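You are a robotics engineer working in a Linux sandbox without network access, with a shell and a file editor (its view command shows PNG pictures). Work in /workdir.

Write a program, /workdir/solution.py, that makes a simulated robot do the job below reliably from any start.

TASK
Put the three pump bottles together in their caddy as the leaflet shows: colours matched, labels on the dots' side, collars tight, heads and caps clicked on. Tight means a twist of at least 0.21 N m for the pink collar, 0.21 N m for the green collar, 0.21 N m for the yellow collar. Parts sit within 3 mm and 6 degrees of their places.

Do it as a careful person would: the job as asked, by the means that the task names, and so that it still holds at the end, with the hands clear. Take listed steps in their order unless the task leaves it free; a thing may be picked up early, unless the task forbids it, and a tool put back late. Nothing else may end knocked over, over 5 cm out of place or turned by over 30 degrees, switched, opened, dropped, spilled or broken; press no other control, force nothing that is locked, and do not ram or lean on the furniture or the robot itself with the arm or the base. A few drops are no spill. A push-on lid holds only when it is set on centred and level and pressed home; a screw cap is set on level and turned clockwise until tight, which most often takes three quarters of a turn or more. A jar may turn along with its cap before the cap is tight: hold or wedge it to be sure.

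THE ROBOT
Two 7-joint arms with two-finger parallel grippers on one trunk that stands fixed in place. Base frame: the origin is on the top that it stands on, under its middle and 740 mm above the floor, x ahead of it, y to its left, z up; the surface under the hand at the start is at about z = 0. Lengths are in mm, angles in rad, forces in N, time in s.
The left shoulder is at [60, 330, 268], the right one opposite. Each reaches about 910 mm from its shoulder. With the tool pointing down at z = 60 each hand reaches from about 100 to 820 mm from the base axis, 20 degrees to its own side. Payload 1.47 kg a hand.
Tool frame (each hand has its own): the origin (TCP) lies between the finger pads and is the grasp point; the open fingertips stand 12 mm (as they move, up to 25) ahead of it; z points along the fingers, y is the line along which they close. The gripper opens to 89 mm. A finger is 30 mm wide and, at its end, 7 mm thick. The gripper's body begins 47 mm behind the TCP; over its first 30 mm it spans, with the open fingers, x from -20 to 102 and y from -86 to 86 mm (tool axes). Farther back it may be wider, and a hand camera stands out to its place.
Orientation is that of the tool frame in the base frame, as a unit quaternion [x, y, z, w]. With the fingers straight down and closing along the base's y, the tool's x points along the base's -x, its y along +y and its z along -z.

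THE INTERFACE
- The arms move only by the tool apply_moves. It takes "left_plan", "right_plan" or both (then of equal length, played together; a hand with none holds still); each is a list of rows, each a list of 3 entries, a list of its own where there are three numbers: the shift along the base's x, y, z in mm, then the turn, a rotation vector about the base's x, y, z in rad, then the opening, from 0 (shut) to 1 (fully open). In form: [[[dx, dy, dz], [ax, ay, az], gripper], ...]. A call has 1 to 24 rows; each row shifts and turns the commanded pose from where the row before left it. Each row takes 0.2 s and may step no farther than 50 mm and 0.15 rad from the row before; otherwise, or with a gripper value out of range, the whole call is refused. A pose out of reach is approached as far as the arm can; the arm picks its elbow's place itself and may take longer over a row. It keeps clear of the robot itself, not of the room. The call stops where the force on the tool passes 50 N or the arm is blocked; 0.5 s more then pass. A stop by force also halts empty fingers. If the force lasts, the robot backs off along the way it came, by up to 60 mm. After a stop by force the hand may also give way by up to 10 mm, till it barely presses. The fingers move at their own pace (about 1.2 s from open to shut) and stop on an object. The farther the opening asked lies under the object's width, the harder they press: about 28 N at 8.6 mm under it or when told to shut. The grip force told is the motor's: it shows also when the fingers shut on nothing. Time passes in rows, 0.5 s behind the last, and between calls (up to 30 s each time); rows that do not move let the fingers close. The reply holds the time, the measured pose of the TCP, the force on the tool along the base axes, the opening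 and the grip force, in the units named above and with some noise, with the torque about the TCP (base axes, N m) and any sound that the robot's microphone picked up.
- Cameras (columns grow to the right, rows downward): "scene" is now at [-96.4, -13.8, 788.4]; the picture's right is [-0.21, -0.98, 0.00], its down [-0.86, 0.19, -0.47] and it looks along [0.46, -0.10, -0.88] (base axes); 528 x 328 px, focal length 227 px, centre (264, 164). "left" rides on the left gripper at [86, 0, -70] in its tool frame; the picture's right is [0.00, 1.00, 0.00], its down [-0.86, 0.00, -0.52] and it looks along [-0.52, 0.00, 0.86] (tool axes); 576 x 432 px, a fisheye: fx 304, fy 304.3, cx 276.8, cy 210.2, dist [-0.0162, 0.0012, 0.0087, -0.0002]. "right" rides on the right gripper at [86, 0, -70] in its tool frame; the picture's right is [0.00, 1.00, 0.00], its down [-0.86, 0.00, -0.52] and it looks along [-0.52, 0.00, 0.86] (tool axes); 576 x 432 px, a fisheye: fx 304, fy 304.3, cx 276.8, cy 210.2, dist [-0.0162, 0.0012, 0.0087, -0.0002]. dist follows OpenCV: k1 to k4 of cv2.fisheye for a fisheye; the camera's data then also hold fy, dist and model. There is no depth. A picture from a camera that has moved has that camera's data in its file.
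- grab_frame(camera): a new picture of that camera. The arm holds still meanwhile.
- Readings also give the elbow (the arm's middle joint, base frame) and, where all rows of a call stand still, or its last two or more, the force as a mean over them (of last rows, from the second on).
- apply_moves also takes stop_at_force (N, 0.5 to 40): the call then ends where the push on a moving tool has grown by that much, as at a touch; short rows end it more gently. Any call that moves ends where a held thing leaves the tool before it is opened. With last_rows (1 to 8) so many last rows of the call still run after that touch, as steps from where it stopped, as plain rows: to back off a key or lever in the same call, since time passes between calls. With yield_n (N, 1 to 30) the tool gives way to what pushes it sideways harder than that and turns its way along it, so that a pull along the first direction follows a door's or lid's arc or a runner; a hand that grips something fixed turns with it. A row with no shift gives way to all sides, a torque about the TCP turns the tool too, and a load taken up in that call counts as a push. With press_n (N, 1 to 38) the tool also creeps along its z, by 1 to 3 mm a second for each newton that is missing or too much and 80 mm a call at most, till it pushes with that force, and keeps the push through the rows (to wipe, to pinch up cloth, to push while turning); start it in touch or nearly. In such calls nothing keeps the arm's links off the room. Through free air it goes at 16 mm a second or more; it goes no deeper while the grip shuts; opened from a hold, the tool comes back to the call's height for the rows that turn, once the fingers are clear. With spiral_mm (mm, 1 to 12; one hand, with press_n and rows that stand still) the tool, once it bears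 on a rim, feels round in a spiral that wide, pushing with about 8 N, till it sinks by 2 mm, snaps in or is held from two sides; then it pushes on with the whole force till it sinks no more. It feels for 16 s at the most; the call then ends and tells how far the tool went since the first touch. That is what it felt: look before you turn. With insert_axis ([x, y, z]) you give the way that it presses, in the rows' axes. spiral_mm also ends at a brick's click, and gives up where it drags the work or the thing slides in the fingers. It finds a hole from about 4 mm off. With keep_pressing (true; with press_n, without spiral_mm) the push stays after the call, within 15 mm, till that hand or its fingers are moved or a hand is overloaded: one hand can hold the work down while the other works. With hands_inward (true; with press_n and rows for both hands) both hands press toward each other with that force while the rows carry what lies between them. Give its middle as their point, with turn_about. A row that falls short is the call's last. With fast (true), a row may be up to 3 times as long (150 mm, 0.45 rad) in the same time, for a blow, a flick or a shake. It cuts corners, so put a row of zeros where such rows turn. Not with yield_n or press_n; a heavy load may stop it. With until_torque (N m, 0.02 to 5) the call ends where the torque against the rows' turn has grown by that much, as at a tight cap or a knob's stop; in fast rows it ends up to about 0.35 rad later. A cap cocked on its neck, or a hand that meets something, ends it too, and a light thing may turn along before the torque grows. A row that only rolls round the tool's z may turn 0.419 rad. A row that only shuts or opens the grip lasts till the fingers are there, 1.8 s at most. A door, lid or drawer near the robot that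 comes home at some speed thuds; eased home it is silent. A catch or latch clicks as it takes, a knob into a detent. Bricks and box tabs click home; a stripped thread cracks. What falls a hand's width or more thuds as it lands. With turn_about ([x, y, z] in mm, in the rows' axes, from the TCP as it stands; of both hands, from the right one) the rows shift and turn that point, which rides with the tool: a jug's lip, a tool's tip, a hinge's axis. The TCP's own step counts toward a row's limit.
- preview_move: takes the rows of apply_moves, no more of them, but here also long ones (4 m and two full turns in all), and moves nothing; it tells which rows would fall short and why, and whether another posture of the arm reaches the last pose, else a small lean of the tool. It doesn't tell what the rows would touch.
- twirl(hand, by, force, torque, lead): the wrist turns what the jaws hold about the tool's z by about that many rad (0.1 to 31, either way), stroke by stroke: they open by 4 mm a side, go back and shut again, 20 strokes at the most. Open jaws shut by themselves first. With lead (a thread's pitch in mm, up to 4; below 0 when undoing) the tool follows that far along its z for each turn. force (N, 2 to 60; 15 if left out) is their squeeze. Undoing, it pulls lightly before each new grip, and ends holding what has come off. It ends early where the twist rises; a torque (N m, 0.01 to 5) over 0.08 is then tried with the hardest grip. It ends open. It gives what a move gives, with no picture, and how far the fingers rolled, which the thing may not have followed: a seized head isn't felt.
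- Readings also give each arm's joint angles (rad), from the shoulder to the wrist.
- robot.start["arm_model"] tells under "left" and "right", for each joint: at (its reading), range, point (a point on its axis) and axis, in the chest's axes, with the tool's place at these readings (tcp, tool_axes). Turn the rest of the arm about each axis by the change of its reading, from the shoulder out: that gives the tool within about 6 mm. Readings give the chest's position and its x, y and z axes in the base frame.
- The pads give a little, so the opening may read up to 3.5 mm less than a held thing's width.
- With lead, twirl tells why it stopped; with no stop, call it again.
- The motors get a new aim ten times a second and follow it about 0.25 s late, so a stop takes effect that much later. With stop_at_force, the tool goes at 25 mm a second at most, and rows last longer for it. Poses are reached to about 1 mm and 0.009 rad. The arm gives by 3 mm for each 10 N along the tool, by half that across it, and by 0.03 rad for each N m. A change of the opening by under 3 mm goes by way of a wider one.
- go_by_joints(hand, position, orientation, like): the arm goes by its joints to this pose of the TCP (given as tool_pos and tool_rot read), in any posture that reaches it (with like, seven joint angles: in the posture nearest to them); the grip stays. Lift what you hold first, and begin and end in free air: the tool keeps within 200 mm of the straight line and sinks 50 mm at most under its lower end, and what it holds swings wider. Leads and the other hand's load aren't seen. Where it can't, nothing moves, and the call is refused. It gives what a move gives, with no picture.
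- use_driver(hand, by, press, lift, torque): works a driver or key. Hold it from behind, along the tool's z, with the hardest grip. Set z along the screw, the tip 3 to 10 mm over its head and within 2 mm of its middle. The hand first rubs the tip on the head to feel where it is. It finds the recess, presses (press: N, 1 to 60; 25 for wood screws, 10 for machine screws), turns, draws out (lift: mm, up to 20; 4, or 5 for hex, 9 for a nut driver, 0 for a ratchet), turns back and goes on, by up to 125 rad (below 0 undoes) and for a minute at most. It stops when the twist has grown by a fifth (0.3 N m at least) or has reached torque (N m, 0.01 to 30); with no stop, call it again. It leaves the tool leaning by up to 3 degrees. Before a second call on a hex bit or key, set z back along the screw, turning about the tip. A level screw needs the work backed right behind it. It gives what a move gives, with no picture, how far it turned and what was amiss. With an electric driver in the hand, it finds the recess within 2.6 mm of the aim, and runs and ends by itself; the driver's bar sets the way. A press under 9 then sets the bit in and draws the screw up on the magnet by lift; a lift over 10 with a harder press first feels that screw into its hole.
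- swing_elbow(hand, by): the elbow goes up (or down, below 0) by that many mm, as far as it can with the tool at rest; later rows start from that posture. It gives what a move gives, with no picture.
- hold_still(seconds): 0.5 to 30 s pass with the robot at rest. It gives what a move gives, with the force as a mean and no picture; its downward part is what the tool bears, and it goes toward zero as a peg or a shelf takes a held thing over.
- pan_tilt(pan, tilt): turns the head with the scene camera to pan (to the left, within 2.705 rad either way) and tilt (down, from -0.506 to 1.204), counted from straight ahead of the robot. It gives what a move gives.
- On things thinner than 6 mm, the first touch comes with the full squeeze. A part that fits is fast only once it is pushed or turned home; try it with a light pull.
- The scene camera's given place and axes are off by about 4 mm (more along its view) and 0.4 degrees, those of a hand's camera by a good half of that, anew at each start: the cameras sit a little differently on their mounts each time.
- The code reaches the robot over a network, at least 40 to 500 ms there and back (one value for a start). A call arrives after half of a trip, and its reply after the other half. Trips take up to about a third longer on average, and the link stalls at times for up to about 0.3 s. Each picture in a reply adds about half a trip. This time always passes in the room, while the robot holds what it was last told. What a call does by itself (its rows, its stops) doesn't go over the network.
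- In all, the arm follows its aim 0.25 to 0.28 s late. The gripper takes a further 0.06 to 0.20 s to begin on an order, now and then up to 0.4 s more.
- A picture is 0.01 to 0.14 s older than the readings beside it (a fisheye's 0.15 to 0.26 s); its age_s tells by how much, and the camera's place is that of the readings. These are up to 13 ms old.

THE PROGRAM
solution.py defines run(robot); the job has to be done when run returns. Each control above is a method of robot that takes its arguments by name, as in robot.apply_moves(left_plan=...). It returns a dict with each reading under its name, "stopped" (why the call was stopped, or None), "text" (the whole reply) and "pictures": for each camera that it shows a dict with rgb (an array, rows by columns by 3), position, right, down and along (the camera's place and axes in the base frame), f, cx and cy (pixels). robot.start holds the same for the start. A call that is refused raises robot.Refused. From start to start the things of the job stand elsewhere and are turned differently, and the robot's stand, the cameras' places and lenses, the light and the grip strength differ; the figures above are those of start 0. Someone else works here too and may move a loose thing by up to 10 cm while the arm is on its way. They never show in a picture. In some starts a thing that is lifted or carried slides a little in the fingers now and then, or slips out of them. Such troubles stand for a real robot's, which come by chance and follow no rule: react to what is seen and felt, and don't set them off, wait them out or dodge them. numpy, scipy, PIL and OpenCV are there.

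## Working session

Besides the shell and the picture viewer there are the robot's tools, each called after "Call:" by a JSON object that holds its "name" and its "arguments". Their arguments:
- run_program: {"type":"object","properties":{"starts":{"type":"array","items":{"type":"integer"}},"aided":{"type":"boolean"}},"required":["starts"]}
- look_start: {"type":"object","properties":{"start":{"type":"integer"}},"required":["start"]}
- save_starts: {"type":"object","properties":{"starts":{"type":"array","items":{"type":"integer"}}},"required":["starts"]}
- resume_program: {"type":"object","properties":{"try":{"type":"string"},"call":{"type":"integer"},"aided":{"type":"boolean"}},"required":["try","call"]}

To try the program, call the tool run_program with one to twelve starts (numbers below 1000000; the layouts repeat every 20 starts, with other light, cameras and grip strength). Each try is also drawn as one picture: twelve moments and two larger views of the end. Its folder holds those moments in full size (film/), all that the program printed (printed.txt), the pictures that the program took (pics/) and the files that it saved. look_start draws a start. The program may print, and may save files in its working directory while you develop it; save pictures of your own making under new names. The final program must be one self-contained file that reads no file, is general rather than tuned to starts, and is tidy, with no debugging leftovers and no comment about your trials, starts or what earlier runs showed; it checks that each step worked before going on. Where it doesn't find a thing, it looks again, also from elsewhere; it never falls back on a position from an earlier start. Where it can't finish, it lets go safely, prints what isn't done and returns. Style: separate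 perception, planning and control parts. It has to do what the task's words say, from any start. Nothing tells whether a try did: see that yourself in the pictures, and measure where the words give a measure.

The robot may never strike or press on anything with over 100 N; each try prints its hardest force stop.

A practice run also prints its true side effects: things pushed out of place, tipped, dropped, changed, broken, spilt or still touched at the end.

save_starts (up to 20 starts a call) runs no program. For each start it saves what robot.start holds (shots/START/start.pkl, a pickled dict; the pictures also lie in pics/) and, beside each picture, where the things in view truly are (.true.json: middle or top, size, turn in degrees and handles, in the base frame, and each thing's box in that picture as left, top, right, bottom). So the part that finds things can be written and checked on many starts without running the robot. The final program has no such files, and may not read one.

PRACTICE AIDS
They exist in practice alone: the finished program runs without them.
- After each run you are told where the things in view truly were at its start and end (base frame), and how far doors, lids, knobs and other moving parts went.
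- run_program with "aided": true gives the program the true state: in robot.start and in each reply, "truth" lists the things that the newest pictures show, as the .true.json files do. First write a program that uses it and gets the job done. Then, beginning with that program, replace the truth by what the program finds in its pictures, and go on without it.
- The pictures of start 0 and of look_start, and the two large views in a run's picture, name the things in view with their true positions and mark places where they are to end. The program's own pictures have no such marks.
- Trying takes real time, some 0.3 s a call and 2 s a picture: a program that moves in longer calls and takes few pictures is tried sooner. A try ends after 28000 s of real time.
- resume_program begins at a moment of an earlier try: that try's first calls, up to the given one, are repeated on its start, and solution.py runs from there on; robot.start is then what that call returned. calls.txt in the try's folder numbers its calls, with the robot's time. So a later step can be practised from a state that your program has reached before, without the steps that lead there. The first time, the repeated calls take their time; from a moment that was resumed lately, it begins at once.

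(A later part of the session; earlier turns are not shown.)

```bash
cd /workdir; sed -n 420,820p src/c_perception.py
```

```text
        others = Solid.union(other.solid for other in self.things([thing]))
        body = thing.shape.solid.only([0]).at(pose)
        score = 0.0
        for mark in marks or thing.shape.marks:
            name = thing.colour if mark.layer == "tint" else mark.layer
            points = to_outer(pose, mark.points)
            total, weight = 0.0, 0.04
            for view in views:
                pixels, seen = view.project(points)
                towards = view.eye - points
                if mark.normals is None:
                    weights = np.isinf(body.first_hit(view.eye, points, 1.5)) * 1.0
                else:
                    weights = np.maximum((mark.normals @ pose[:3, :3].T * unit(towards)).sum(1) - 0.2, 0)
                weights *= seen * (250 / norm(towards)) ** 2
                if not weights.any():
                    continue
                weights *= Solid.union([others, view.robot_solid]).first_hit(view.eye, points) > 1
                values = view.layer(name, view.colours(pixels[None]))[0]
                if mark.reference is not None:
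                    reference = view.project(to_outer(pose, mark.reference))[0]
                    values = values - view.layer(name, view.colours(reference[None]))[0]
                total += (weights * np.clip(values - mark.threshold, -0.25, 0.25)).mean()
                weight += weights.mean()
            score += mark.gain * total / weight
        return score

    def label_score(self, bottle, pose, views):
        return self.mark_score(bottle, pose, views, bottle.shape.marks[:1])

    def choose_lookalike(self, thing):
        """Turns the thing to the one among its like poses that its marks speak for.

        Gives their score, and its lead over the best pose that is turned clearly otherwise.
        """
        views = self.views_of(thing, 30 if thing.kind == "bottle" else 4)
        poses = [thing.pose @ lookalike for lookalike in thing.shape.lookalikes]
        scores = [self.mark_score(thing, pose, views) + 0.4 * (pose[2, 2] > 0.5) for pose in poses]
        thing.pose = poses[np.argmax(scores)]
        rivals = [score for score, pose in zip(scores, poses) if np.trace(pose[:3, :3].T @ thing.pose[:3, :3]) < 2.2]
        return max(scores), max(scores) - max(rivals, default=-1.0)

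    def resting_heights(self, thing, place, rotation):
        """The heights at which the part's lowest point may be; an upright pump can only hang."""
        if thing.kind == "pump" and rotation[2, 2] > 0.95:
            return [RACK_HEIGHT + thing.shape.vertices[:, 2].min()]
        return self.supports(place) if place[2] < RACK_HEIGHT else []

    def resting_prior(self, thing, lean=0.27, gap=4.5):
        """The prior for a part that stands or lies flat on a surface, if it does within that lean and gap."""
        shape, rotation = thing.shape, thing.pose[:3, :3]
        up = rotation[2]
        lying_round = thing.kind != "bottle" and abs(up[2]) < 0.7
        flat = unit(up * [1, 1, 0]) if lying_round else np.round(up / abs(up).max() * 0.51)
        correction = np.cross(rotation @ flat, Z)
        if norm(correction) > lean:
            return None
        pose = turned(thing.pose, correction, thing.middle)
        solid_vertices = shape.blocks[0].corners if thing.kind == "head" else shape.vertices
        bottom = to_outer(pose, solid_vertices)[:, 2].min()
        drop = min((height - bottom for height in self.resting_heights(thing, thing.middle, rotation)), key=abs)
        if abs(drop) > gap:
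            return None
        along = unit(pose[:3, 2] * [1, 1, 0]) if lying_round else X
        axes = np.column_stack([along, np.cross(Z, along), Z])
        return Prior(shifted(pose, Z * drop), axes, [15, 15, 0.1, 0.3 if lying_round else 0.002, 0.002, 0.3])

    def refine(self, part, reaches=(5, 3, 2)):
        """Fits a loose part to the pictures that show it."""
        views = self.views_of(part)
        sway = 0.01 if part.kind == "pump" and tilt_of(part.pose) < 0.1 else 0.3
        self.fit([(part, views, loose_prior(part.pose, angle=sway))], reaches)
        marks, lead = self.choose_lookalike(part)
        self.fit([(part, views, loose_prior(part.pose, angle=sway))], (2, 2))
        quality, prior = self.quality(part, views), self.resting_prior(part)
        fits = [Fit(quality + 0.05 * marks, quality, lead, part.pose)]
        if prior:
            part.pose = prior.anchor
            self.fit([(part, views, prior)], (3, 2, 2))
            quality = self.quality(part, views)
            fits.append(Fit(quality + 0.05 * marks + 0.08, quality, lead, part.pose))
        best = max(fits, key=lambda fit: fit.merit)
        part.pose = best.pose
        return best

    # -- Finding things

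    def evidence(self, thing, views):
        """For each view, where it shows the thing's colour and how much each pixel counts."""
        known = [other for other in self.things([thing]) if other.kind not in ("leaflet", "post")]
        twins = [other for other in known if other.colour == thing.colour]
        big = [other.solid for other in self.things() if other.kind in ("leaflet", "post")]
        triples = []
        for view in views:
            values = np.clip(view.layer(thing.colour) / thing.shape.tint * 3 - 0.9, 0, 1)
            weights = view.free_pixels(Solid.union([view.robot_solid, *big])) * ~view.cover(twins)
            triples.append((view, values, weights * np.where(view.cover(known), 0.3 + 0.7 * values, 1)))
        return triples

    def candidate_places(self, thing, evidence, near):
        """The places at which the pictures agree most on a patch of the thing's colour and size."""
        heights = [{"bottle": 25, "cap": 25, "pump": RACK_HEIGHT + 8}.get(thing.kind, 11)]
        if near is not None:
            heights += [CADDY_HEIGHT + 10] + [8] * (thing.kind == "pump")
        radius = {"bottle": 22, "cap": 17, "collar": 13}.get(thing.kind, 7) / 4
        found = []
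        for height in heights:
            grid = self.table_grid(4, height)
            votes = vote(evidence, grid)
            scores = ndimage.gaussian_filter(votes, radius / 2)
            scores -= 0.6 * ndimage.gaussian_filter(votes, radius * 1.8)
            if near is not None:
                scores *= 1 / (1 + (norm((grid - near)[..., :2]) / 400) ** 2)
            found += [(scores[index], grid[index]) for index in peaks(scores, 3, 9)]
        found.sort(key=lambda entry: -entry[0])
        return [place for score, place in found[:3] if score > max(0.08, 0.5 * found[0][0])]

    def find(self, part, near=None):
        """Searches the pictures that still hold for the part, and gives the best fit."""
        fits = [NO_FIT if part.pose is None else self.refine(part)]
        views = [view for view in self.views if view.number >= part.since]
        evidence = self.evidence(part, views)
        matches = []
        for place in self.candidate_places(part, evidence, near):
            shown = [triple for triple in evidence if triple[0].project(place)[1]]
            matches += match_template(shown, part, place,
                                      lambda rotation: self.resting_heights(part, place, rotation))
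        matches.sort(key=lambda match: -match[0])
        for score, pose in matches[:7]:
            if score > 0.75 * matches[0][0]:
                part.pose = pose
                fits.append(self.refine(part, (6, 4, 3, 2)))
        best = max(fits, key=lambda fit: fit.merit)
        if best.pose is not None and best.quality < 0.6 and (part.kind != "pump" or tilt_of(best.pose) > 0.1):
            for twist in np.vstack([np.eye(3), -np.eye(3)]) * [0.2, 0.2, 0.4]:
                part.pose = best.pose @ turned(np.eye(4), twist, part.shape.middle)
                fits.append(self.refine(part, (9, 7, 5, 4, 3, 2)))
            best = max(fits, key=lambda fit: fit.merit)
        part.pose = best.pose if best.quality > FAIR_FIT else None
        return best

    def learn_table_colour(self):
        grid = self.table_grid(12, 0).reshape(-1, 3)
        for camera in self.cameras.values():
            logs = []
            for view in (view for view in self.views if view.camera is camera):
                pixels, seen = view.project(grid)
                seen &= view.robot_solid.first_hit(view.eye, grid) > 1
                logs.append(np.log(view.colours(pixels[None])[0][seen] + 1.0))
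            logs = np.vstack(logs)
            camera.balance(np.exp(np.median(logs - logs[:, 1:2], 0) + np.median(logs[:, 1])))

    def find_table(self):
        """Finds the table's edges, which also tell where the walls are."""
        grid = lattice(np.arange(-260, 860, 4), np.arange(-1060, 860, 4), [0])[:, :, 0]
        evidence = [(view, view.layer("luma"), view.free_pixels(view.robot_solid)) for view in self.views]
        luma = vote(evidence, grid, 0.01)
        corner = grid[0, 0, :2].copy()
        for axis, cells in enumerate((TABLE_SIZE // 4).astype(int)):
            slopes = ndimage.gaussian_filter1d(luma, 1, axis, order=1)
            steps = abs(np.clip(slopes, -0.08, 0.08).mean(1 - axis))
            corner[axis] += 4 * np.argmax(steps[:-cells] + steps[cells:])
        self.table = np.array([corner, corner + TABLE_SIZE])

    def find_leaflet(self):
        """Finds the leaning sheet from its print: the plane that holds most of the raised features."""
        points = triangulate_features(self.views)
        points = points[(points[:, 2] > 25) & (points[:, 2] < 275) & (abs(points[:, 0] - 550) < 250)]
        feet = points - points[:, 2:] * LEAFLET_SHEET[:3, 2] / LEAFLET_SHEET[2, 2]
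        best, best_angle = feet[:0], 0.0
        for angle in np.arange(-0.3, 0.3, 0.01):
            depths = feet @ level(angle)
            for depth in np.arange(300, 700, 3):
                if (abs(depths - depth) < 5).sum() > len(best):
                    best, best_angle = feet[abs(depths - depth) < 5], angle
        if len(best) >= 15:
            axes = turn(Z * best_angle)
            depths, sides = (best @ axes)[:, :2].T
            sides = max((sides[(sides >= start) & (sides < start + 420)] for start in sides), key=len)
            middle = [np.median(depths), (sides.min() + sides.max()) / 2, 0]
            self.leaflet.pose = make_pose(axes @ middle, axes)
            views = self.views_of(self.leaflet, 10)
            play = max(210 - np.ptp(sides) / 2, 4)
            poses = [self.leaflet.pose @ make_pose(Y * side) for side in np.arange(-play, play, 2)]
            self.leaflet.pose = max(poses, key=lambda pose: self.quality(self.leaflet.at(pose), views))

    def find_caddy(self):
        """Finds the caddy by the rims of its three pockets, then the side that has the dots."""
        caddy = self.caddy
        views = [view for view in self.views if view.number >= caddy.since]
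        evidence = []
        for view in views:
            luma = view.layer("luma")
            detail = np.clip(luma - cv2.GaussianBlur(luma, (0, 0), 6), -0.2, 0.2)
            evidence.append((view, detail, view.free_pixels(view.robot_solid)))
        grid = self.table_grid(2.5, CADDY_HEIGHT, 60)
        relief = vote(evidence, grid, 1.5).astype(np.float32)
        span = np.arange(-44, 45) * 2.5
        pockets = Solid.of(caddy.shape.contours[1:])
        scores = []
        for angle in circle(72)[:36]:
            flat = lattice(span, span, [CADDY_HEIGHT]).reshape(-1, 3) @ turn(Z * angle)
            inside = Solid(pockets.frames, pockets.halves + Z * 50, pockets.radii).distance(flat)
            kernel = (np.sign(inside) * (abs(inside) < 6)).reshape(len(span), -1)
            scores.append(cv2.filter2D(relief, -1, kernel - (kernel != 0) * kernel.sum() / abs(kernel).sum()))
        results = []
        for index, row, column in peaks(np.array(scores), 3, 9):
            caddy.pose = make_pose(grid[row, column] * [1, 1, 0], turn(Z * circle(72)[index]))
            views = self.views_of(caddy, 8)
            self.fit([(caddy, views, upright_prior(caddy.pose))], (6, 4, 3))
            results.append((self.quality(caddy, views), caddy.pose))
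        quality, pose = max(results, key=lambda result: result[0])
        caddy.pose = pose
        return quality

    def dots_score(self, pose):
        """How strongly the pictures show the three dots where this pose of the caddy puts them."""
        score = 0.0
        for colour, x in POCKETS.items():
            dot = to_outer(pose, [[x, -38, 20]])
            others = Solid.union(part.solid for part in self.things([self.caddy]))
            total, weight = 0.0, 0.1
            for view in self.views_of(self.caddy, 20):
                pixels, seen = view.project(dot)
                facing = -pose[:3, 1] @ unit(view.eye - dot[0]) - 0.2
                if seen[0] and facing > 0 and Solid.union([others, view.robot_solid]).first_hit(view.eye, dot) > 1:
                    total += facing * (min(view.layer(colour, view.colours(pixels[None]))[0, 0], 0.3) - 0.1)
                    weight += facing
            score += total / weight
        return score

    def orient_caddy(self):
        """Turns the caddy's frame so that the dots face its -y; gives the lead over the other way."""
        poses = [self.caddy.pose, self.caddy.pose @ make_pose(rotation=turn(Z * math.pi))]
        scores = [self.dots_score(pose) for pose in poses]
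        self.caddy.pose = poses[np.argmax(scores)]
        return abs(scores[0] - scores[1])

    def find_boards(self):
        self.boards = []
        wood = Thing("board", "wood")
        grid = self.table_grid(5, BOARD_HEIGHT)
        votes = vote(self.evidence(wood, self.views), grid)
        scores = ndimage.uniform_filter(votes, 49, mode="constant")
        for index in peaks(scores, 2, 60):
            if scores[index] > 0.35:
                board = Thing("board", "wood", make_pose(grid[index] * [1, 1, 0]))
                self.fit([(board, self.views_of(board, 8), upright_prior(board.pose))], (14, 10, 7, 5, 3, 2))
                self.boards.append(board)

    def find_rack(self):
        """The rack is where the pumps hang in a row; two of them are enough to tell."""
        fits = [self.find(self.parts["pump", colour]) for colour in COLOURS]
        feet = [fit.pose[:3, 3] * [1, 1, 0] for fit in fits if fit.quality > NO_MATCH]
        options = []
        for first, second in itertools.permutations(feet, 2):
            for pitches in (1, 2):
                if abs(norm(second - first) - pitches * RACK_PITCH) < 7:
                    pose = make_pose(first + (second - first) / pitches, turn(Z * (heading(second - first) + TAU / 4)))
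                    rack = self.rack.at(pose)
                    filled = (norm(np.array(feet) - pose[:3, 3]) < RACK_PITCH + 7).sum()
                    options.append((filled + pitches / 20 + self.quality(rack, self.views_of(rack)), pose))
        self.rack.pose = max(options, key=lambda option: option[0], default=(0, None))[1]

    def find_furniture(self):
        """Finds everything but the loose parts; gives the first thing that is missing, if any."""
        if len({view.camera for view in self.views}) < len(self.cameras):
            return self.caddy
        self.learn_table_colour()
        self.find_table()
        if self.find_caddy() > NO_MATCH:
            self.calibrate()
        if self.quality(self.caddy, self.views_of(self.caddy, 8)) < FAIR_FIT:
            return self.caddy
        self.find_table()
        self.find_leaflet()
        self.find_boards()
        self.find_rack()
        return next((thing for thing in (self.rack, self.leaflet) if thing.pose is None), None)

    def find_parts(self):
        """Finds the loose parts, the big ones first so that they are not mistaken for the small."""
        for kind in ("bottle", "pump", "cap", "collar", "head"):
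            for colour in COLOURS:
                part = self.parts[kind, colour]
                if not part.seated:
                    self.find(part, part.last_place)

    def calibrate(self):
        """Learns how the cameras sit on their mounts from the caddy and the parts that rest flat."""
        jobs = [(self.caddy, self.views_of(self.caddy, 24), upright_prior(self.caddy.pose))]
        for part in self.parts.values():
            prior = part.pose is not None and part.kind in ("bottle", "collar") and self.resting_prior(part, 0.02, 1.0)
            if prior:
                jobs.append((part, self.views_of(part, 10), prior))
        self.fit(jobs, (5, 3, 2, 2), calibrate=True)

    # -- Keeping up with changes

    def still_there(self, part, first):
        """Whether the pictures from that number on show the part where it is believed to be.

        None if they do not tell.
        """
        trial = part.at(part.pose)
        trial.since = first
        if sum(edges.expected for edges in self.edges(trial, self.views_of(trial), 2)) < 25:
            return None
        quality = self.refine(trial, (7, 5, 3, 2)).quality
        if quality > FAIR_FIT:
            return bool(norm(trial.middle - part.middle) < 4)
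        return None if quality > NO_MATCH else False

    def update(self, part, first):
        """Fits the part anew, forgetting the pictures before that number if it has moved since."""
        if part.pose is not None:
            part.last_place = part.middle
            if self.still_there(part, first) is False:
                part.since = max(part.since, first)
        return self.find(part, part.last_place)

    def update_neighbours(self, part, place, first):
        """Looks in the newest pictures for other parts near a place that are not where they were."""
        for other in self.loose_parts():
            if other is not part and norm((other.middle - place)[:2]) < 260 and self.still_there(other, first) is False:
                trial = other.at(None)
                trial.since = first
                if self.find(trial, other.middle).quality > GOOD_FIT and norm(trial.middle - other.middle) < 130:
                    other.pose, other.since = trial.pose, first

    def follow(self, thing, riders, views):
        """Fits something in the set to new pictures and shifts what sits on it along; gives the quality."""
        trial = thing.at(thing.pose)
        for reaches in ((5, 3, 2), (14, 10, 7, 5, 3, 2)):
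            self.fit([(trial, views, upright_prior(thing.pose, 15.0 if thing is self.caddy else 1.5))], reaches)
            quality = self.quality(trial, views)
            if quality > FAIR_FIT:
                change = trial.pose @ inverse(thing.pose)
                for each in [thing] + riders:
                    each.pose = change @ each.pose
                break
        return quality

    def follow_set(self, colour, views):
        """Fits the caddy, then the bottle and the pump of that colour; tells whether the caddy was there."""
        seated = [part for part in self.parts.values() if part.seated]
        if self.follow(self.caddy, seated, views) <= FAIR_FIT:
            return False
        stack = [part for part in seated if part.colour == colour]
        for index, part in enumerate(stack[:2]):
            if part.kind == "bottle" or len(stack) == 3:
                self.follow(part, stack[index + 1:] if index == 0 else [], views)
        return True

    def find_set(self, first):
        """Finds the caddy anew in the pictures from that number on, and shifts what it holds along."""
        seated = [part for part in self.parts.values() if part.seated]
        old, places = self.caddy.pose, [inverse(self.caddy.pose) @ part.pose for part in seated]
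        self.caddy.since = first
        for part in seated:
            part.pose = None
        if self.find_caddy() < NO_MATCH:
            self.caddy.pose = old
        elif self.caddy.pose[:3, 0] @ old[:3, 0] < 0:
            self.caddy.pose = self.caddy.pose @ make_pose(rotation=turn(Z * math.pi))
        for part, place in zip(seated, places):
            part.pose = self.caddy.pose @ place

    def rests_in_seat(self, part):
        """Whether a part that needs no fastening is already where it belongs."""
        shift, rotation = difference(part.pose, self.seat(part))
        angle = tilt_of(part.pose) if part.kind == "pump" else norm(rotation)
        return part.kind in ("bottle", "pump") and norm(shift) < 3 and angle < 0.09

    def seat_offset(self, part, views):
        """The part's Offset from its seat, or None if the pictures do not show it there."""
        seat = self.seat(part)
        trial = part.at(seat)
        spin = 0.15 if part.kind == "head" else 0.01
        self.fit([(trial, views, Prior(seat, np.eye(3), [0.4, 0.4, 6, 0.03, 0.03, spin]))], (12, 8, 5, 3, 2, 2))
        if self.quality(trial, views) < FAIR_FIT:
            return None
        shift, rotation = difference(trial.pose, seat)
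        return Offset(shift[2], norm(rotation[:2]), rotation[2])

    def fit_hold(self, part, tool, hold, view, spin):
        """The part's pose in the tool frame, where it may have slid or have turned about its axis by about spin."""
        anchor = tool @ hold
        along = anchor[:3, 2] if abs(hold[1, 2]) < 0.5 else tool[:3, 2]
        axes = np.column_stack([np.cross(tool[:3, 1], along), tool[:3, 1], along])
        free_swing = 0.02 if part.kind in ("collar", "head") else 0.2
        fits = []
        for across, lengthwise, swing, reaches in ((0.8, 0.25, 0.01, (5, 3, 2)),
                                                   (6, 6, free_swing, (20, 14, 9, 6, 4, 3, 2))):
            trial = part.at(anchor)
            self.fit([(trial, [view], Prior(anchor, axes, [across, 0.3, lengthwise, 0.006, swing, spin]))], reaches)
            fits.append((self.quality(trial, [view]), trial))
        (firm_quality, firm), (free_quality, free) = fits
        slid = free_quality > firm_quality + 0.15 or norm(firm.middle - part.at(anchor).middle) > 1.8
        return inverse(tool) @ (free if slid else firm).pose
```

```bash
cd /workdir; cat src/d_planning.py
```

```text
# ======================================================================================
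# Planning
# ======================================================================================

HIGH = 345.0  # at this height a hand passes over everything on the table
REACH = 720.0
STRIDE, TURN_STRIDE = 36.0, 0.13
FAR = 25.0  # gaps beyond this are not told apart
TRAVEL_GAP, TIGHT_GAP = 14.0, 2.0

# Where a part is held: a height on its axis, how far the fingertips reach past that point,
# the width there, and the stretch of the axis along which the pads may bear.
Grip = namedtuple("Grip", "height depth width stretch")
GRIPS = {"bottle": Grip(62, 10, 46.0, (5, 80)), "pump": Grip(10, 6, 13.0, (3, 17)),
         "collar": Grip(9, 6, 31.0, (0, 18)), "head": Grip(7.5, 4, 17.0, (0, 15)),
         "cap": Grip(46, 9, 38.7, (8, 64))}
# How far above its seat a part is carried: clear of what it goes onto, even if it slides in the fingers.
HOVER_HEIGHTS = {"bottle": 57.0, "pump": 120.0, "collar": 62.0, "head": 27.5, "cap": 82.0}
# Leans from which a squat part, let go on its rim, settles upright.
SETTLING_LEANS = {"collar": (0.25, 0.5), "head": (0.2, 0.4)}

# hold is the part's pose in the tool frame; attitude is the tool's rotation for setting the part
# down on the table, or None if it goes straight into the set.
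Grasp = namedtuple("Grasp", "hold width opening attitude")
Route = namedtuple("Route", "poses joints")
Delivery = namedtuple("Delivery", "route goal")


def pointing_down(position, looking):
    """The tool's pose with the fingers down and its camera looking along that heading."""
    return make_pose(position, turn(Z * looking) @ np.diag([-1.0, 1, -1]))


def backed_off(tool, distance):
    return shifted(tool, -tool[:3, 2] * distance)


def tool_tilt(rotation):
    return math.acos(np.clip(-rotation[2, 2], -1, 1))


def standoff(part, grasp):
    """How far the open hand must be drawn back from the grasp to be clear of the part."""
    return max(40.0, 40 - to_outer(grasp.hold, part.shape.vertices)[:, 2].min())


def lift_height(part):
    hanging = part.kind == "pump" and tilt_of(part.pose) < 0.5
    return HOVER_HEIGHTS["pump"] if hanging else 50.0 if part.middle[2] > 55 else 35.0


def clamped(hold, part):
    """The part's pose in the tool frame once the shutting pads have centred and squared it."""
    middle = to_outer(hold, Z * GRIPS[part.kind].height)
    closing = hold[1, :3]
    if abs(closing[2]) > 0.7 or part.kind == "bottle":
        square_on = np.round(closing / abs(closing).max() * 0.51)
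    else:
        square_on = unit(closing * [1, 1, 0])
    return shifted(turned(hold, np.cross(hold[:3, :3] @ square_on, Y), middle), Y * -middle[1])


def righting_pose(part):
    """About where the hand has to be to take a lying part in order to stand it up."""
    top = heading(part.pose[:3, 2])
    place = to_outer(part.pose, Z * GRIPS[part.kind].height) + Z * 25
    return turned(pointing_down(place, top), level(top + math.pi / 2) * 0.8, place)


def sweep(start, goal, spin=None, base=None):
    """Poses from start to goal, turning by spin about the vertical, along an arc if a base is given."""
    if spin is None:
        spin = wrap(heading(goal[:3, 1]) - heading(start[:3, 1]))
    rest = turn_vector((turn(Z * spin) @ start[:3, :3]).T @ goal[:3, :3])
    first, last = start[:3, 3], goal[:3, 3]
    count = math.ceil(max(norm(last - first) * (1 if base is None else 1.25) / STRIDE,
                          (abs(spin) + norm(rest)) / TURN_STRIDE, 1e-6))
    poses = []
    for share in np.arange(1, count + 1) / count:
        position = first + share * (last - first)
        if base is not None:
            radius = np.interp(share, [0, 1], [norm((end - base)[:2]) for end in (first, last)])
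            bearing = np.interp(share, [0, 1], [heading(end - base) for end in (first, last)])
            position = base + radius * level(bearing) + position[2] * Z
        poses.append(make_pose(position, turn(Z * spin * share) @ start[:3, :3] @ turn(rest * share)))
    return poses


def best_first(candidates, surcharge):
    """Yields (cost, item) candidates by rising cost plus surcharge, which is worked out only as needed.

    The surcharge function gives an extra cost with the item to yield, or None to reject it.
    """
    waiting = []
    for index, (cost, item) in enumerate(sorted(candidates, key=lambda candidate: candidate[0])):
        while waiting and waiting[0][0] <= cost:
            yield heapq.heappop(waiting)[2]
        verdict = surcharge(item)
        if verdict is not None:
            heapq.heappush(waiting, (cost + verdict[0], index, verdict[1]))
    while waiting:
        yield heapq.heappop(waiting)[2]


def towards(wanted, weight=2.0):
    """A cost of the headings from which a camera may look."""
    return lambda looking: weight * abs(wrap(looking - wanted))


def crowding_cost(gap):
    return 12 / gap ** 1.5 - 12 / FAR ** 1.5


class Body:
    """A hand with its opening and its load, in the tool frame."""

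    def __init__(self, opening, part=None, hold=None):
        self.solid, self.probes = self.bare(round(min(opening, FULL_OPENING)))
        if part is not None:
            self.solid = Solid.union([self.solid, part.shape.solid.at(hold)])
            self.probes = np.vstack([self.probes, to_outer(hold, part.shape.vertices)])
        self.low, self.high = self.probes.min(0) - FAR, self.probes.max(0) + FAR

    @staticmethod
    @functools.lru_cache(maxsize=None)
    def bare(opening):
        blocks = finger_blocks(opening) + HAND_BODY + HAND_CAMERA
        return Solid.of(blocks), np.vstack([block.surface(27) for block in blocks] + [block.corners for block in blocks])

    def distance(self, tool, points):
        local = to_inner(tool, points)
        return self.solid.distance(local[((local > self.low) & (local < self.high)).all(1)]).min(initial=FAR)


class Workspace:
    """What one arm has to keep clear of, and the routes that do so."""

    def __init__(self, scene, arm, other_arm, without=()):
        self.arm = arm
        self.floor = 85.0 if all(scene.parts["bottle", colour].seated for colour in COLOURS) else 125.0
        cloud = np.vstack([thing.cloud for thing in scene.things(without)])
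        self.cloud = cloud[np.argsort(cloud[:, 2])]
        self.boards = Solid.union(board.solid for board in scene.boards)
        self.board_rims = np.vstack([np.zeros((0, 3))] + [
            board.cloud[board.shape.solid.distance(board.shape.cloud * [1, 1, 0] + Z * 4) > -0.5]
            for board in scene.boards])
        self.robot = Solid.union([other_arm, Solid.of(arm.foot_room())])
        self.back_wall, self.side_wall = scene.walls()
        self.tall = Solid.union([other_arm] + [thing.solid for thing in scene.things()
                                               if thing.kind in ("leaflet", "post")])

    def wall_gap(self, points):
        return min(self.back_wall - points[:, 0].max(), points[:, 1].min() - self.side_wall)

    def gap(self, tool, body):
        """The hand's distance from everything. Table and boards are known best, so they count triple."""
        probes = to_outer(tool, body.probes)
        low, high = probes.min(0) - FAR, probes.max(0) + FAR
        cloud = self.cloud[np.searchsorted(self.cloud[:, 2], low[2]):]
        cloud = cloud[(cloud[:, 0] > low[0]) & (cloud[:, 0] < high[0])
                      & (cloud[:, 1] > low[1]) & (cloud[:, 1] < high[1])]
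        near = self.robot.only(norm(self.robot.frames[:, :3, 3] - (low + high) / 2)
                               < norm(self.robot.halves) + norm(high - low) / 2)
        gap = min(body.distance(tool, cloud), 3 * probes[:, 2].min(), self.wall_gap(probes),
                  near.distance(probes).min())
        if probes[:, 2].min() < BOARD_HEIGHT + FAR / 3:
            gap = min(gap, 3 * self.boards.distance(probes).min(), 3 * body.distance(tool, self.board_rims))
        return gap

    def arm_is_clear(self, joints, tool, body):
        if joints is None or self.arm.slack(joints) < 0.06 or abs(joints[5]) < 0.12:
            return False
        if not 0.55 < joints[3] < np.interp(tool[2, 3], [20, 120], [3.07, 3.19]):
            return False
        spine = self.arm.spine(joints)
        points = np.vstack([np.linspace(start, end, 7) for start, end in zip(spine[1:], spine[2:])])
        room = self.arm.LINK_RADIUS + 8
        if min(self.tall.distance(points).min(), self.wall_gap(points)) < room or body.distance(tool, points[:7]) < 0:
            return False
        low = points[points[:, 2] < 160 + room]
        return all(point[2] > room + BOARD_HEIGHT and norm(self.cloud - point).min() > room for point in low)

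    def trace(self, joints, poses, body, gap):
        """The joints after the poses, or None if the arm cannot pass them with that gap."""
        for pose in poses:
            joints = self.arm.follow(joints, pose)
            if not self.arm_is_clear(joints, pose, body) or self.gap(pose, body) < gap:
                return None
        return joints

    def route(self, joints, start, goal, body):
        """A straight move if that is clear, else the lowest clear way up, across and down.

        The way across stays higher than any loose part, wherever that may have been put meanwhile.
        """
        spin = wrap(heading(goal[:3, 1]) - heading(start[:3, 1]))
        swing = heading(goal[:3, 3] - self.arm.base) - heading(start[:3, 3] - self.arm.base)
        spin += TAU * round((joints[6] + swing - spin) / TAU)
        end_gap = min(self.gap(start, body), self.gap(goal, body))
        if norm(goal[:3, 3] - start[:3, 3]) < 130 or start[2, 3] > goal[2, 3] + 60:
            poses = sweep(start, goal, spin)
            end = self.trace(joints, poses, body, np.clip(end_gap - 1, 0.5, TRAVEL_GAP))
            if end is not None:
                return Route(poses, end)
        safe = self.floor - min((body.probes @ end[2, :3]).min() for end in (start, goal))
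        lowest = max(start[2, 3], goal[2, 3], safe)
        heights = np.append(np.arange(lowest, 430, 28.0), np.arange(lowest - 40, max(goal[2, 3] + 30, safe), -40.0))
        for height, base in itertools.product(heights, (None, self.arm.base)):
            over_start, over_goal = (shifted(end, Z * (height - end[2, 3])) for end in (start, goal))
            legs = [sweep(start, over_start), sweep(over_start, over_goal, spin, base), sweep(over_goal, goal)]
            if any(self.gap(pose, body) < TRAVEL_GAP for pose in legs[1][::-3] + [over_start]):
                continue
            end = joints
            for leg, gap in zip(legs, (min(end_gap - 1, TIGHT_GAP), TRAVEL_GAP, min(end_gap - 1, 8))):
                end = end if end is None else self.trace(end, leg, body, gap)
            if end is not None:
                return Route([pose for leg in legs for pose in leg + leg[-1:]], end)
        return None

    def entry(self, goal):
        """The pose high over the table from which the hand comes down to the goal.

        Between two such poses the arm can swing by its joints without meeting anything.
        """
        base = self.arm.base
        outward, side = backed_off(goal, 120)[:3, 3] - base, math.copysign(1, base[1])
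        bearing = side * np.clip(side * heading(outward), -1.15, 1.5)
        position = base + level(bearing) * np.clip(norm(outward[:2]), 230, min(540, self.back_wall - base[0] - 125))
        position[1] = max(position[1], self.side_wall + 140)
        roll = wrap(heading(goal[:3, 1]) - math.pi / 2 - heading(outward))
        return pointing_down(position + Z * HIGH, heading(position - base) + math.copysign(max(abs(roll), 0.4), roll))

    def reaches(self, goal, body):
        """Whether the arm can take up the pose, coming from its entry."""
        if norm((goal[:3, 3] - self.arm.base)[:2]) > REACH:
            return False
        entry = self.entry(goal)
        joints = self.arm.natural(entry)
        return (joints is not None and self.arm_is_clear(self.arm.follow(joints, goal, 12), goal, body)
                and self.gap(entry, body) >= TRAVEL_GAP)

    def route_from_entry(self, goal, body):
        entry = self.entry(goal)
        return self.route(self.arm.natural(entry), entry, goal, body) if self.reaches(goal, body) else None


def grasp_frames(part):
    """Tool rotations in the part's frame that close across it or along it, with their pitch from its top."""
    rotation = part.pose[:3, :3]
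    first = 0.0 if part.kind == "bottle" or tilt_of(part.pose) < 0.1 else heading(rotation[2]) + math.pi / 2
    closings = [level(first + angle) for angle in circle(4 if part.kind == "bottle" else 24)]
    for closing in closings + [Z, -Z] * (part.kind in SETTLING_LEANS):
        if abs(rotation[2] @ closing) > 0.45:
            continue
        approach = -Z if closing[2] == 0 else unit(-rotation[2] * [1, 1, 0])
        for pitch in np.radians(np.arange(-180, 180, 7.5)):
            z_axis = turn(closing * pitch) @ approach
            frame = np.column_stack([np.cross(closing, z_axis), closing, z_axis])
            if tool_tilt(rotation @ frame) < 1.1:
                yield frame, pitch if closing[2] == 0 else None


def release_attitudes(part, frame, pitch):
    """The ways to end a grasp, as (cost, tool rotation); the rotation is None for the way into the set."""
    tilt = tilt_of(part.pose)
    if pitch is None:
        return [(22.0, part.pose[:3, :3] @ frame)] if abs(tilt - math.pi / 2) < 0.2 else []
    if part.kind == "pump":
        return [(3 * abs(pitch), None)] if abs(pitch) < 1.6 else []
    slant = 0.55 if part.kind == "bottle" and tilt < 0.3 else 0.01
    steady = tilt < 0.04 or part.kind not in SETTLING_LEANS
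    ends = [(6 * abs(pitch), None)] if abs(pitch) < slant and steady else []
    leans = [(8.0, 0.0)]
    if tilt > 0.9:
        leans += [(8 + 3 * lean, lean) for lean in SETTLING_LEANS.get(part.kind, ())] + [(20.0, math.pi / 2)]
    for cost, lean in leans:
        attitude = frame @ turn(Y * -math.copysign(lean, pitch))
        if tool_tilt(attitude) < 1.1:
            ends.append((cost + 2 * tool_tilt(attitude) ** 2, attitude))
    return ends


def grasp_candidates(part):
    """All (cost, Grasp) by which the pads bear well on the part without touching what it rests on."""
    grip, shape = GRIPS[part.kind], part.shape
    floor = to_outer(part.pose, shape.vertices)[:, 2].min()
    axis = np.outer(np.arange(*grip.stretch) + 0.5, Z)
    for frame, pitch in grasp_frames(part):
        width = grip.width if pitch is not None else 2 * shape.blocks[0].half[2]
        tip = tip_reach(width)
        corners = lattice([-15, 15], [-width / 2 - 9, width / 2 + 9], [tip]).reshape(-1, 3)
        cost = 2 * tool_tilt(part.pose[:3, :3] @ frame) ** 2
        if part.kind in ("bottle", "head"):
            cost += (0.6 if part.kind == "bottle" else 0) * abs(frame[0, 1])
            cost += (1.0 if part.kind == "head" else 0) * frame[1, 1] ** 2
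        ends = release_attitudes(part, frame, pitch)
        if part.kind == "head" and abs(frame[1, 1]) > 0.4:
            ends = [end for end in ends if end[1] is not None]
        square_on = pitch is not None and abs(pitch) < 0.01
        for end_cost, attitude in ends:
            options = []
            for aside, less in itertools.product((0,) if square_on else (0, -8, 8), (0, 1.5, 3, 4.5, 6, 8, 11)):
                tool = make_pose(grip.height * Z - frame @ [aside, 0, tip - grip.depth + less], frame)
                hold = inverse(tool)
                on_pad = to_outer(hold, axis)
                contact = ((abs(on_pad[:, 0]) < 14) & (on_pad[:, 2] < tip) & (on_pad[:, 2] > tip - 37)).sum()
                if pitch is None:
                    contact = 2 * (grip.depth - less) + 8
                if contact < 6 or to_outer(part.pose @ tool, corners)[:, 2].min() < floor + 1:
                    continue
                if attitude is not None:
                    bottom = (to_outer(hold, shape.vertices) @ attitude[2]).min()
                    if (corners @ attitude[2]).min() < bottom + 1:
                        continue
                options.append((cost + end_cost + 20 / contact + 0.1 * less + 0.03 * abs(aside),
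                                Grasp(hold, width, None, attitude)))
            yield from sorted(options, key=lambda option: option[0])[:4]


class Planner:
    """Chooses looks, grasps and routes from what the scene believes."""

    def __init__(self, scene, arms):
        self.scene, self.arms = scene, arms
        self.parks = {hand: pointing_down(arm.base + [240, 0.7 * arm.base[1], HIGH], math.copysign(2.4, arm.base[1]))
                      for hand, arm in arms.items()}
        self.parked = {hand: Solid.union([Solid.of(arm.room(arm.natural(self.parks[hand]))),
                                          Body(FULL_OPENING).solid.at(self.parks[hand])])
                       for hand, arm in arms.items()}
        self.columns = Solid.of([rod(arm.base, arm.base + Z * 320, arm.LINK_RADIUS) for arm in arms.values()])
        self.failures = []  # the hand and the tool's pose of each grasp that came to nothing

    def workspace(self, hand, without=()):
        return Workspace(self.scene, self.arms[hand], self.parked[other_hand(hand)], without)

    def hands_for(self, place):
        """The hands, the better placed one first."""
        return sorted(HANDS, key=lambda hand: norm((place - self.arms[hand].base)[:2]))

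    def survey_poses(self, hand):
        """Poses from which one hand's camera sees its half of the table from all sides."""
        side = math.copysign(1, self.arms[hand].base[1])
        stops = [(250, 120, -0.1), (430, 100, 0.1), (330, 160, 1.2), (460, 330, 2.2), (400, 490, 1.9),
                 (210, 540, 3.3), (230, 130, 3.3), (420, 330, -1.57)]
        return [pointing_down((x, side * y, HIGH), side * looking) for x, y, looking in stops]

    def looks(self, hand, place, distances, heading_cost, lowest=0.0):
        """Yields lists of poses, best first, that show the place from those horizontal distances."""
        space, body = self.workspace(hand), Body(FULL_OPENING)
        things = [thing for thing in self.scene.things() if thing.solid.distance(place[None])[0] > 12]
        blockers = Solid.union([self.columns] + [thing.solid for thing in things])
        lowest = max(lowest, place[2] + 95, 150)
        options = [(heading_cost(looking) + (height - lowest) / 70 + extra / 50, (looking, height, extra))
                   for looking in circle(16) for height in np.arange(lowest, HIGH + 1, 35) for extra in (0, 50, 100, 150)]

        def check(option):
            looking, height, extra = option
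            poses = [pointing_down(place * [1, 1, 0] + (CAMERA_MOUNT[0, 3] - distance - extra) * level(looking)
                                   + Z * height, looking) for distance in distances]
            for pose in poses:
                eye = (pose @ CAMERA_MOUNT)[:3, 3]
                if (not 180 < norm((pose[:3, 3] - space.arm.base)[:2]) < 690
                        or norm((eye - place)[:2]) > 1.2 * (eye - place)[2]
                        or blockers.first_hit(eye, place[None], 6)[0] < 0.97 or space.gap(pose, body) < 18):
                    return None
            route = space.route_from_entry(poses[0], body)
            if route and space.trace(route.joints, sweep(poses[0], poses[-1]), body, TRAVEL_GAP) is not None:
                return 0, poses
            return None

        return best_first(options, check)

    def free_spots(self, part, place, count=5):
        """Flat, open places within reach of both hands, as (cost, point on the surface)."""
        grid = self.scene.table_grid(20, 0, 110).reshape(-1, 3)
        reach = np.min([norm(grid - arm.base) for arm in self.arms.values()], 0)
        grid = grid[(reach > 250) & (reach < 520) & (grid[:, 0] > 60) & (grid[:, 0] < self.scene.walls()[0] - 150)]
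        tall = Solid.union(thing.solid for thing in self.scene.things([part]))
        boards = Solid.union(board.solid for board in self.scene.boards)
        edge = Solid(boards.frames, boards.halves + Z * 200, boards.radii).distance(grid)
        room = np.min([tall.distance(grid + Z * height) for height in (12, 60, 112)], 0)
        reach = np.max([norm(grid - arm.base) for arm in self.arms.values()], 0)
        costs = (norm((grid - place)[:, :2]) / 250 + np.maximum(110 - room, 0) / 15
                 + np.maximum(reach - 620, 0) / 60 + 2 * ((edge > 0) & (edge < 50)))
        spots = []
        for index in np.argsort(costs):
            point = grid[index] + Z * BOARD_HEIGHT * (edge[index] < 0)
            if (abs(edge[index]) > 32 and room[index] > 40 and len(spots) < count
                    and all(norm(point - other) > 70 for _, other in spots)):
                spots.append((costs[index], point))
        return spots

    def goals(self, part, grasp, spots, tool):
        """The part's possible end poses with this grasp, as (cost, pose)."""
        if grasp.attitude is None:
            seat = self.scene.seat(part)
            poses = [(0, seat @ make_pose(rotation=turn(Z * spin)))
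                     for spin in circle(1 if part.kind in ("bottle", "head") else 16)]
        else:
            poses = []
            for (cost, spot), spin in itertools.product(spots, circle(12)):
                rotation = turn(Z * spin) @ grasp.attitude @ grasp.hold[:3, :3]
                bottom = (part.shape.vertices @ rotation[2]).min()
                poses.append((cost, make_pose(spot - rotation @ part.shape.middle * [1, 1, 0] - Z * bottom, rotation)))
        return [(cost + 0.25 * abs(wrap(heading(pose[:3, :3] @ grasp.hold[1, :3]) - heading(tool[:3, 1]))), pose)
                for cost, pose in poses]

    def delivery(self, space, joints, tool, part, grasp, spots=None):
        """The best way to carry the held part to over its seat, or to over a free spot."""
        carrying, open_hand = Body(grasp.width, part, grasp.hold), Body(grasp.width + 10)
        if spots is None and grasp.attitude is not None:
            spots = self.free_spots(part, tool[:3, 3])

        def check(goal):
            end = goal @ inverse(grasp.hold)
            gap = min(space.gap(pose, open_hand) for pose in (end, backed_off(end, 45)))
            if tilt_of(goal) > 0.9 and space.gap(righting_pose(part.at(goal)), open_hand) < 8:
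                return None
            if gap < TIGHT_GAP or not space.reaches(end, open_hand):
                return None
            strokes = (-1.2, 1.2, 2.4) if part.kind == "collar" and grasp.attitude is None else ()
            cramped = sum(space.gap(turned(end, Z * roll, end[:3, 3]), open_hand) < TIGHT_GAP for roll in strokes)
            return crowding_cost(gap) + 2 * cramped, goal

        for goal in itertools.islice(best_first(self.goals(part, grasp, spots, tool), check), 10):
            end = goal @ inverse(grasp.hold)
            over = shifted(end, Z * (HOVER_HEIGHTS[part.kind] if grasp.attitude is None else 35))
            rest = sweep(over, end) + sweep(end, backed_off(end, standoff(part, grasp)))
            route = space.route(joints, tool, over, carrying)
            if route and space.trace(route.joints, rest, open_hand, 1) is not None:
                return Delivery(route, goal)
        return None

    def grasp(self, part, aside=False):
        """The best hand and grasp for the next move of the part, or for putting it aside; or None."""
        ranges = {hand: norm((part.middle - arm.base)[:2]) for hand, arm in self.arms.items()}
        spaces = {hand: self.workspace(hand, [part]) for hand in HANDS if ranges[hand] < REACH}
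        spots = self.free_spots(part, part.middle)
        cloud = part.shape.cloud[::2]
        bulk = cloud[part.shape.solid.only([0]).distance(cloud) < 0.1] if part.kind == "head" else cloud

        def check(option):
            hand, grasp = option
            space, tool = spaces[hand], part.pose @ inverse(grasp.hold)
            if Body(grasp.width).distance(inverse(grasp.hold), bulk) < -1.2:
                return None
            reach = abs(to_outer(grasp.hold, cloud)[:, 1]).max() if part.kind == "head" else grasp.width / 2
            verdicts = []
            for play in (7, 3.5):
                body = Body(2 * (reach + play))
                gap = space.gap(tool, body)
                if gap > TIGHT_GAP:
                    gap = min([gap] + [space.gap(backed_off(tool, back), body) for back in (25, 55)])
                if gap > TIGHT_GAP:
                    verdicts.append((crowding_cost(gap) + 3 / play, grasp._replace(opening=2 * (reach + play))))
                if gap > 8:
                    break
            if not verdicts or not space.reaches(tool, body):
                return None
            cost, grasp = min(verdicts, key=lambda verdict: verdict[0])
            cost += sum(4 * self.alike(tool, failed) + (norm(failed[:3, 3] - tool[:3, 3]) < 40)
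                        for failed_hand, failed in self.failures if failed_hand == hand)
            return cost, (hand, grasp)

        options = [(cost + ranges[hand] / 600, (hand, grasp)) for cost, grasp in grasp_candidates(part)
                   for hand in spaces if not (aside and grasp.attitude is None)]
        for hand, grasp in itertools.islice(best_first(options, check), 400):
            if self.can_transfer(spaces[hand], part, grasp, spots):
                return hand, grasp
        return None

    @staticmethod
    def adjusted(grasp, planned, measured, kind):
        """The grasp for a part that was measured anew, where only a turn about its own axis does not matter."""
        shift, rotation = difference(measured, planned)
        if kind != "bottle" and (kind != "head" or grasp.attitude is not None):
            spin = turn_vector(planned[:3, :3].T @ measured[:3, :3])[2]
            grasp = grasp._replace(hold=grasp.hold @ make_pose(rotation=turn(Z * spin)))
            rotation = rotation - spin * planned[:3, 2]
        if norm(shift) > 6 or norm(rotation) > 0.3:
            return None
        return grasp

    def overhead_pose(self, load, joints, over):
        """Poses that bring the camera from beside the seat to above it, or None if there is no room."""
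        space, body = self.workspace(load.hand), load.body
        place = (over @ load.grasp.hold)[:3, 3]
        shift = (place - (over @ CAMERA_MOUNT)[:3, 3]) * [1, 1, 0]
        if norm(shift) > 45:
            for rise in (0, 15, 30):
                raised = shifted(over, Z * rise)
                poses = sweep(over, raised) + sweep(raised, shifted(raised, shift - unit(shift) * 25))
                if space.trace(joints, poses, body, 9) is not None:
                    return poses
        return None

    @staticmethod
    def alike(first, second):
        shift, rotation = difference(first, second)
        return norm(shift) < 15 and norm(rotation) < 0.25

    def can_transfer(self, space, part, grasp, spots):
        tool = part.pose @ inverse(grasp.hold)
        hover, lifted = backed_off(tool, standoff(part, grasp)), shifted(tool, Z * lift_height(part))
        body = Body(grasp.opening)
        route = space.route_from_entry(hover, body)
        if route is None:
            return False
        joints = space.trace(route.joints, sweep(hover, tool) + sweep(tool, lifted), body, 1)
        return joints is not None and self.delivery(space, joints, lifted, part, grasp, spots) is not None
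```

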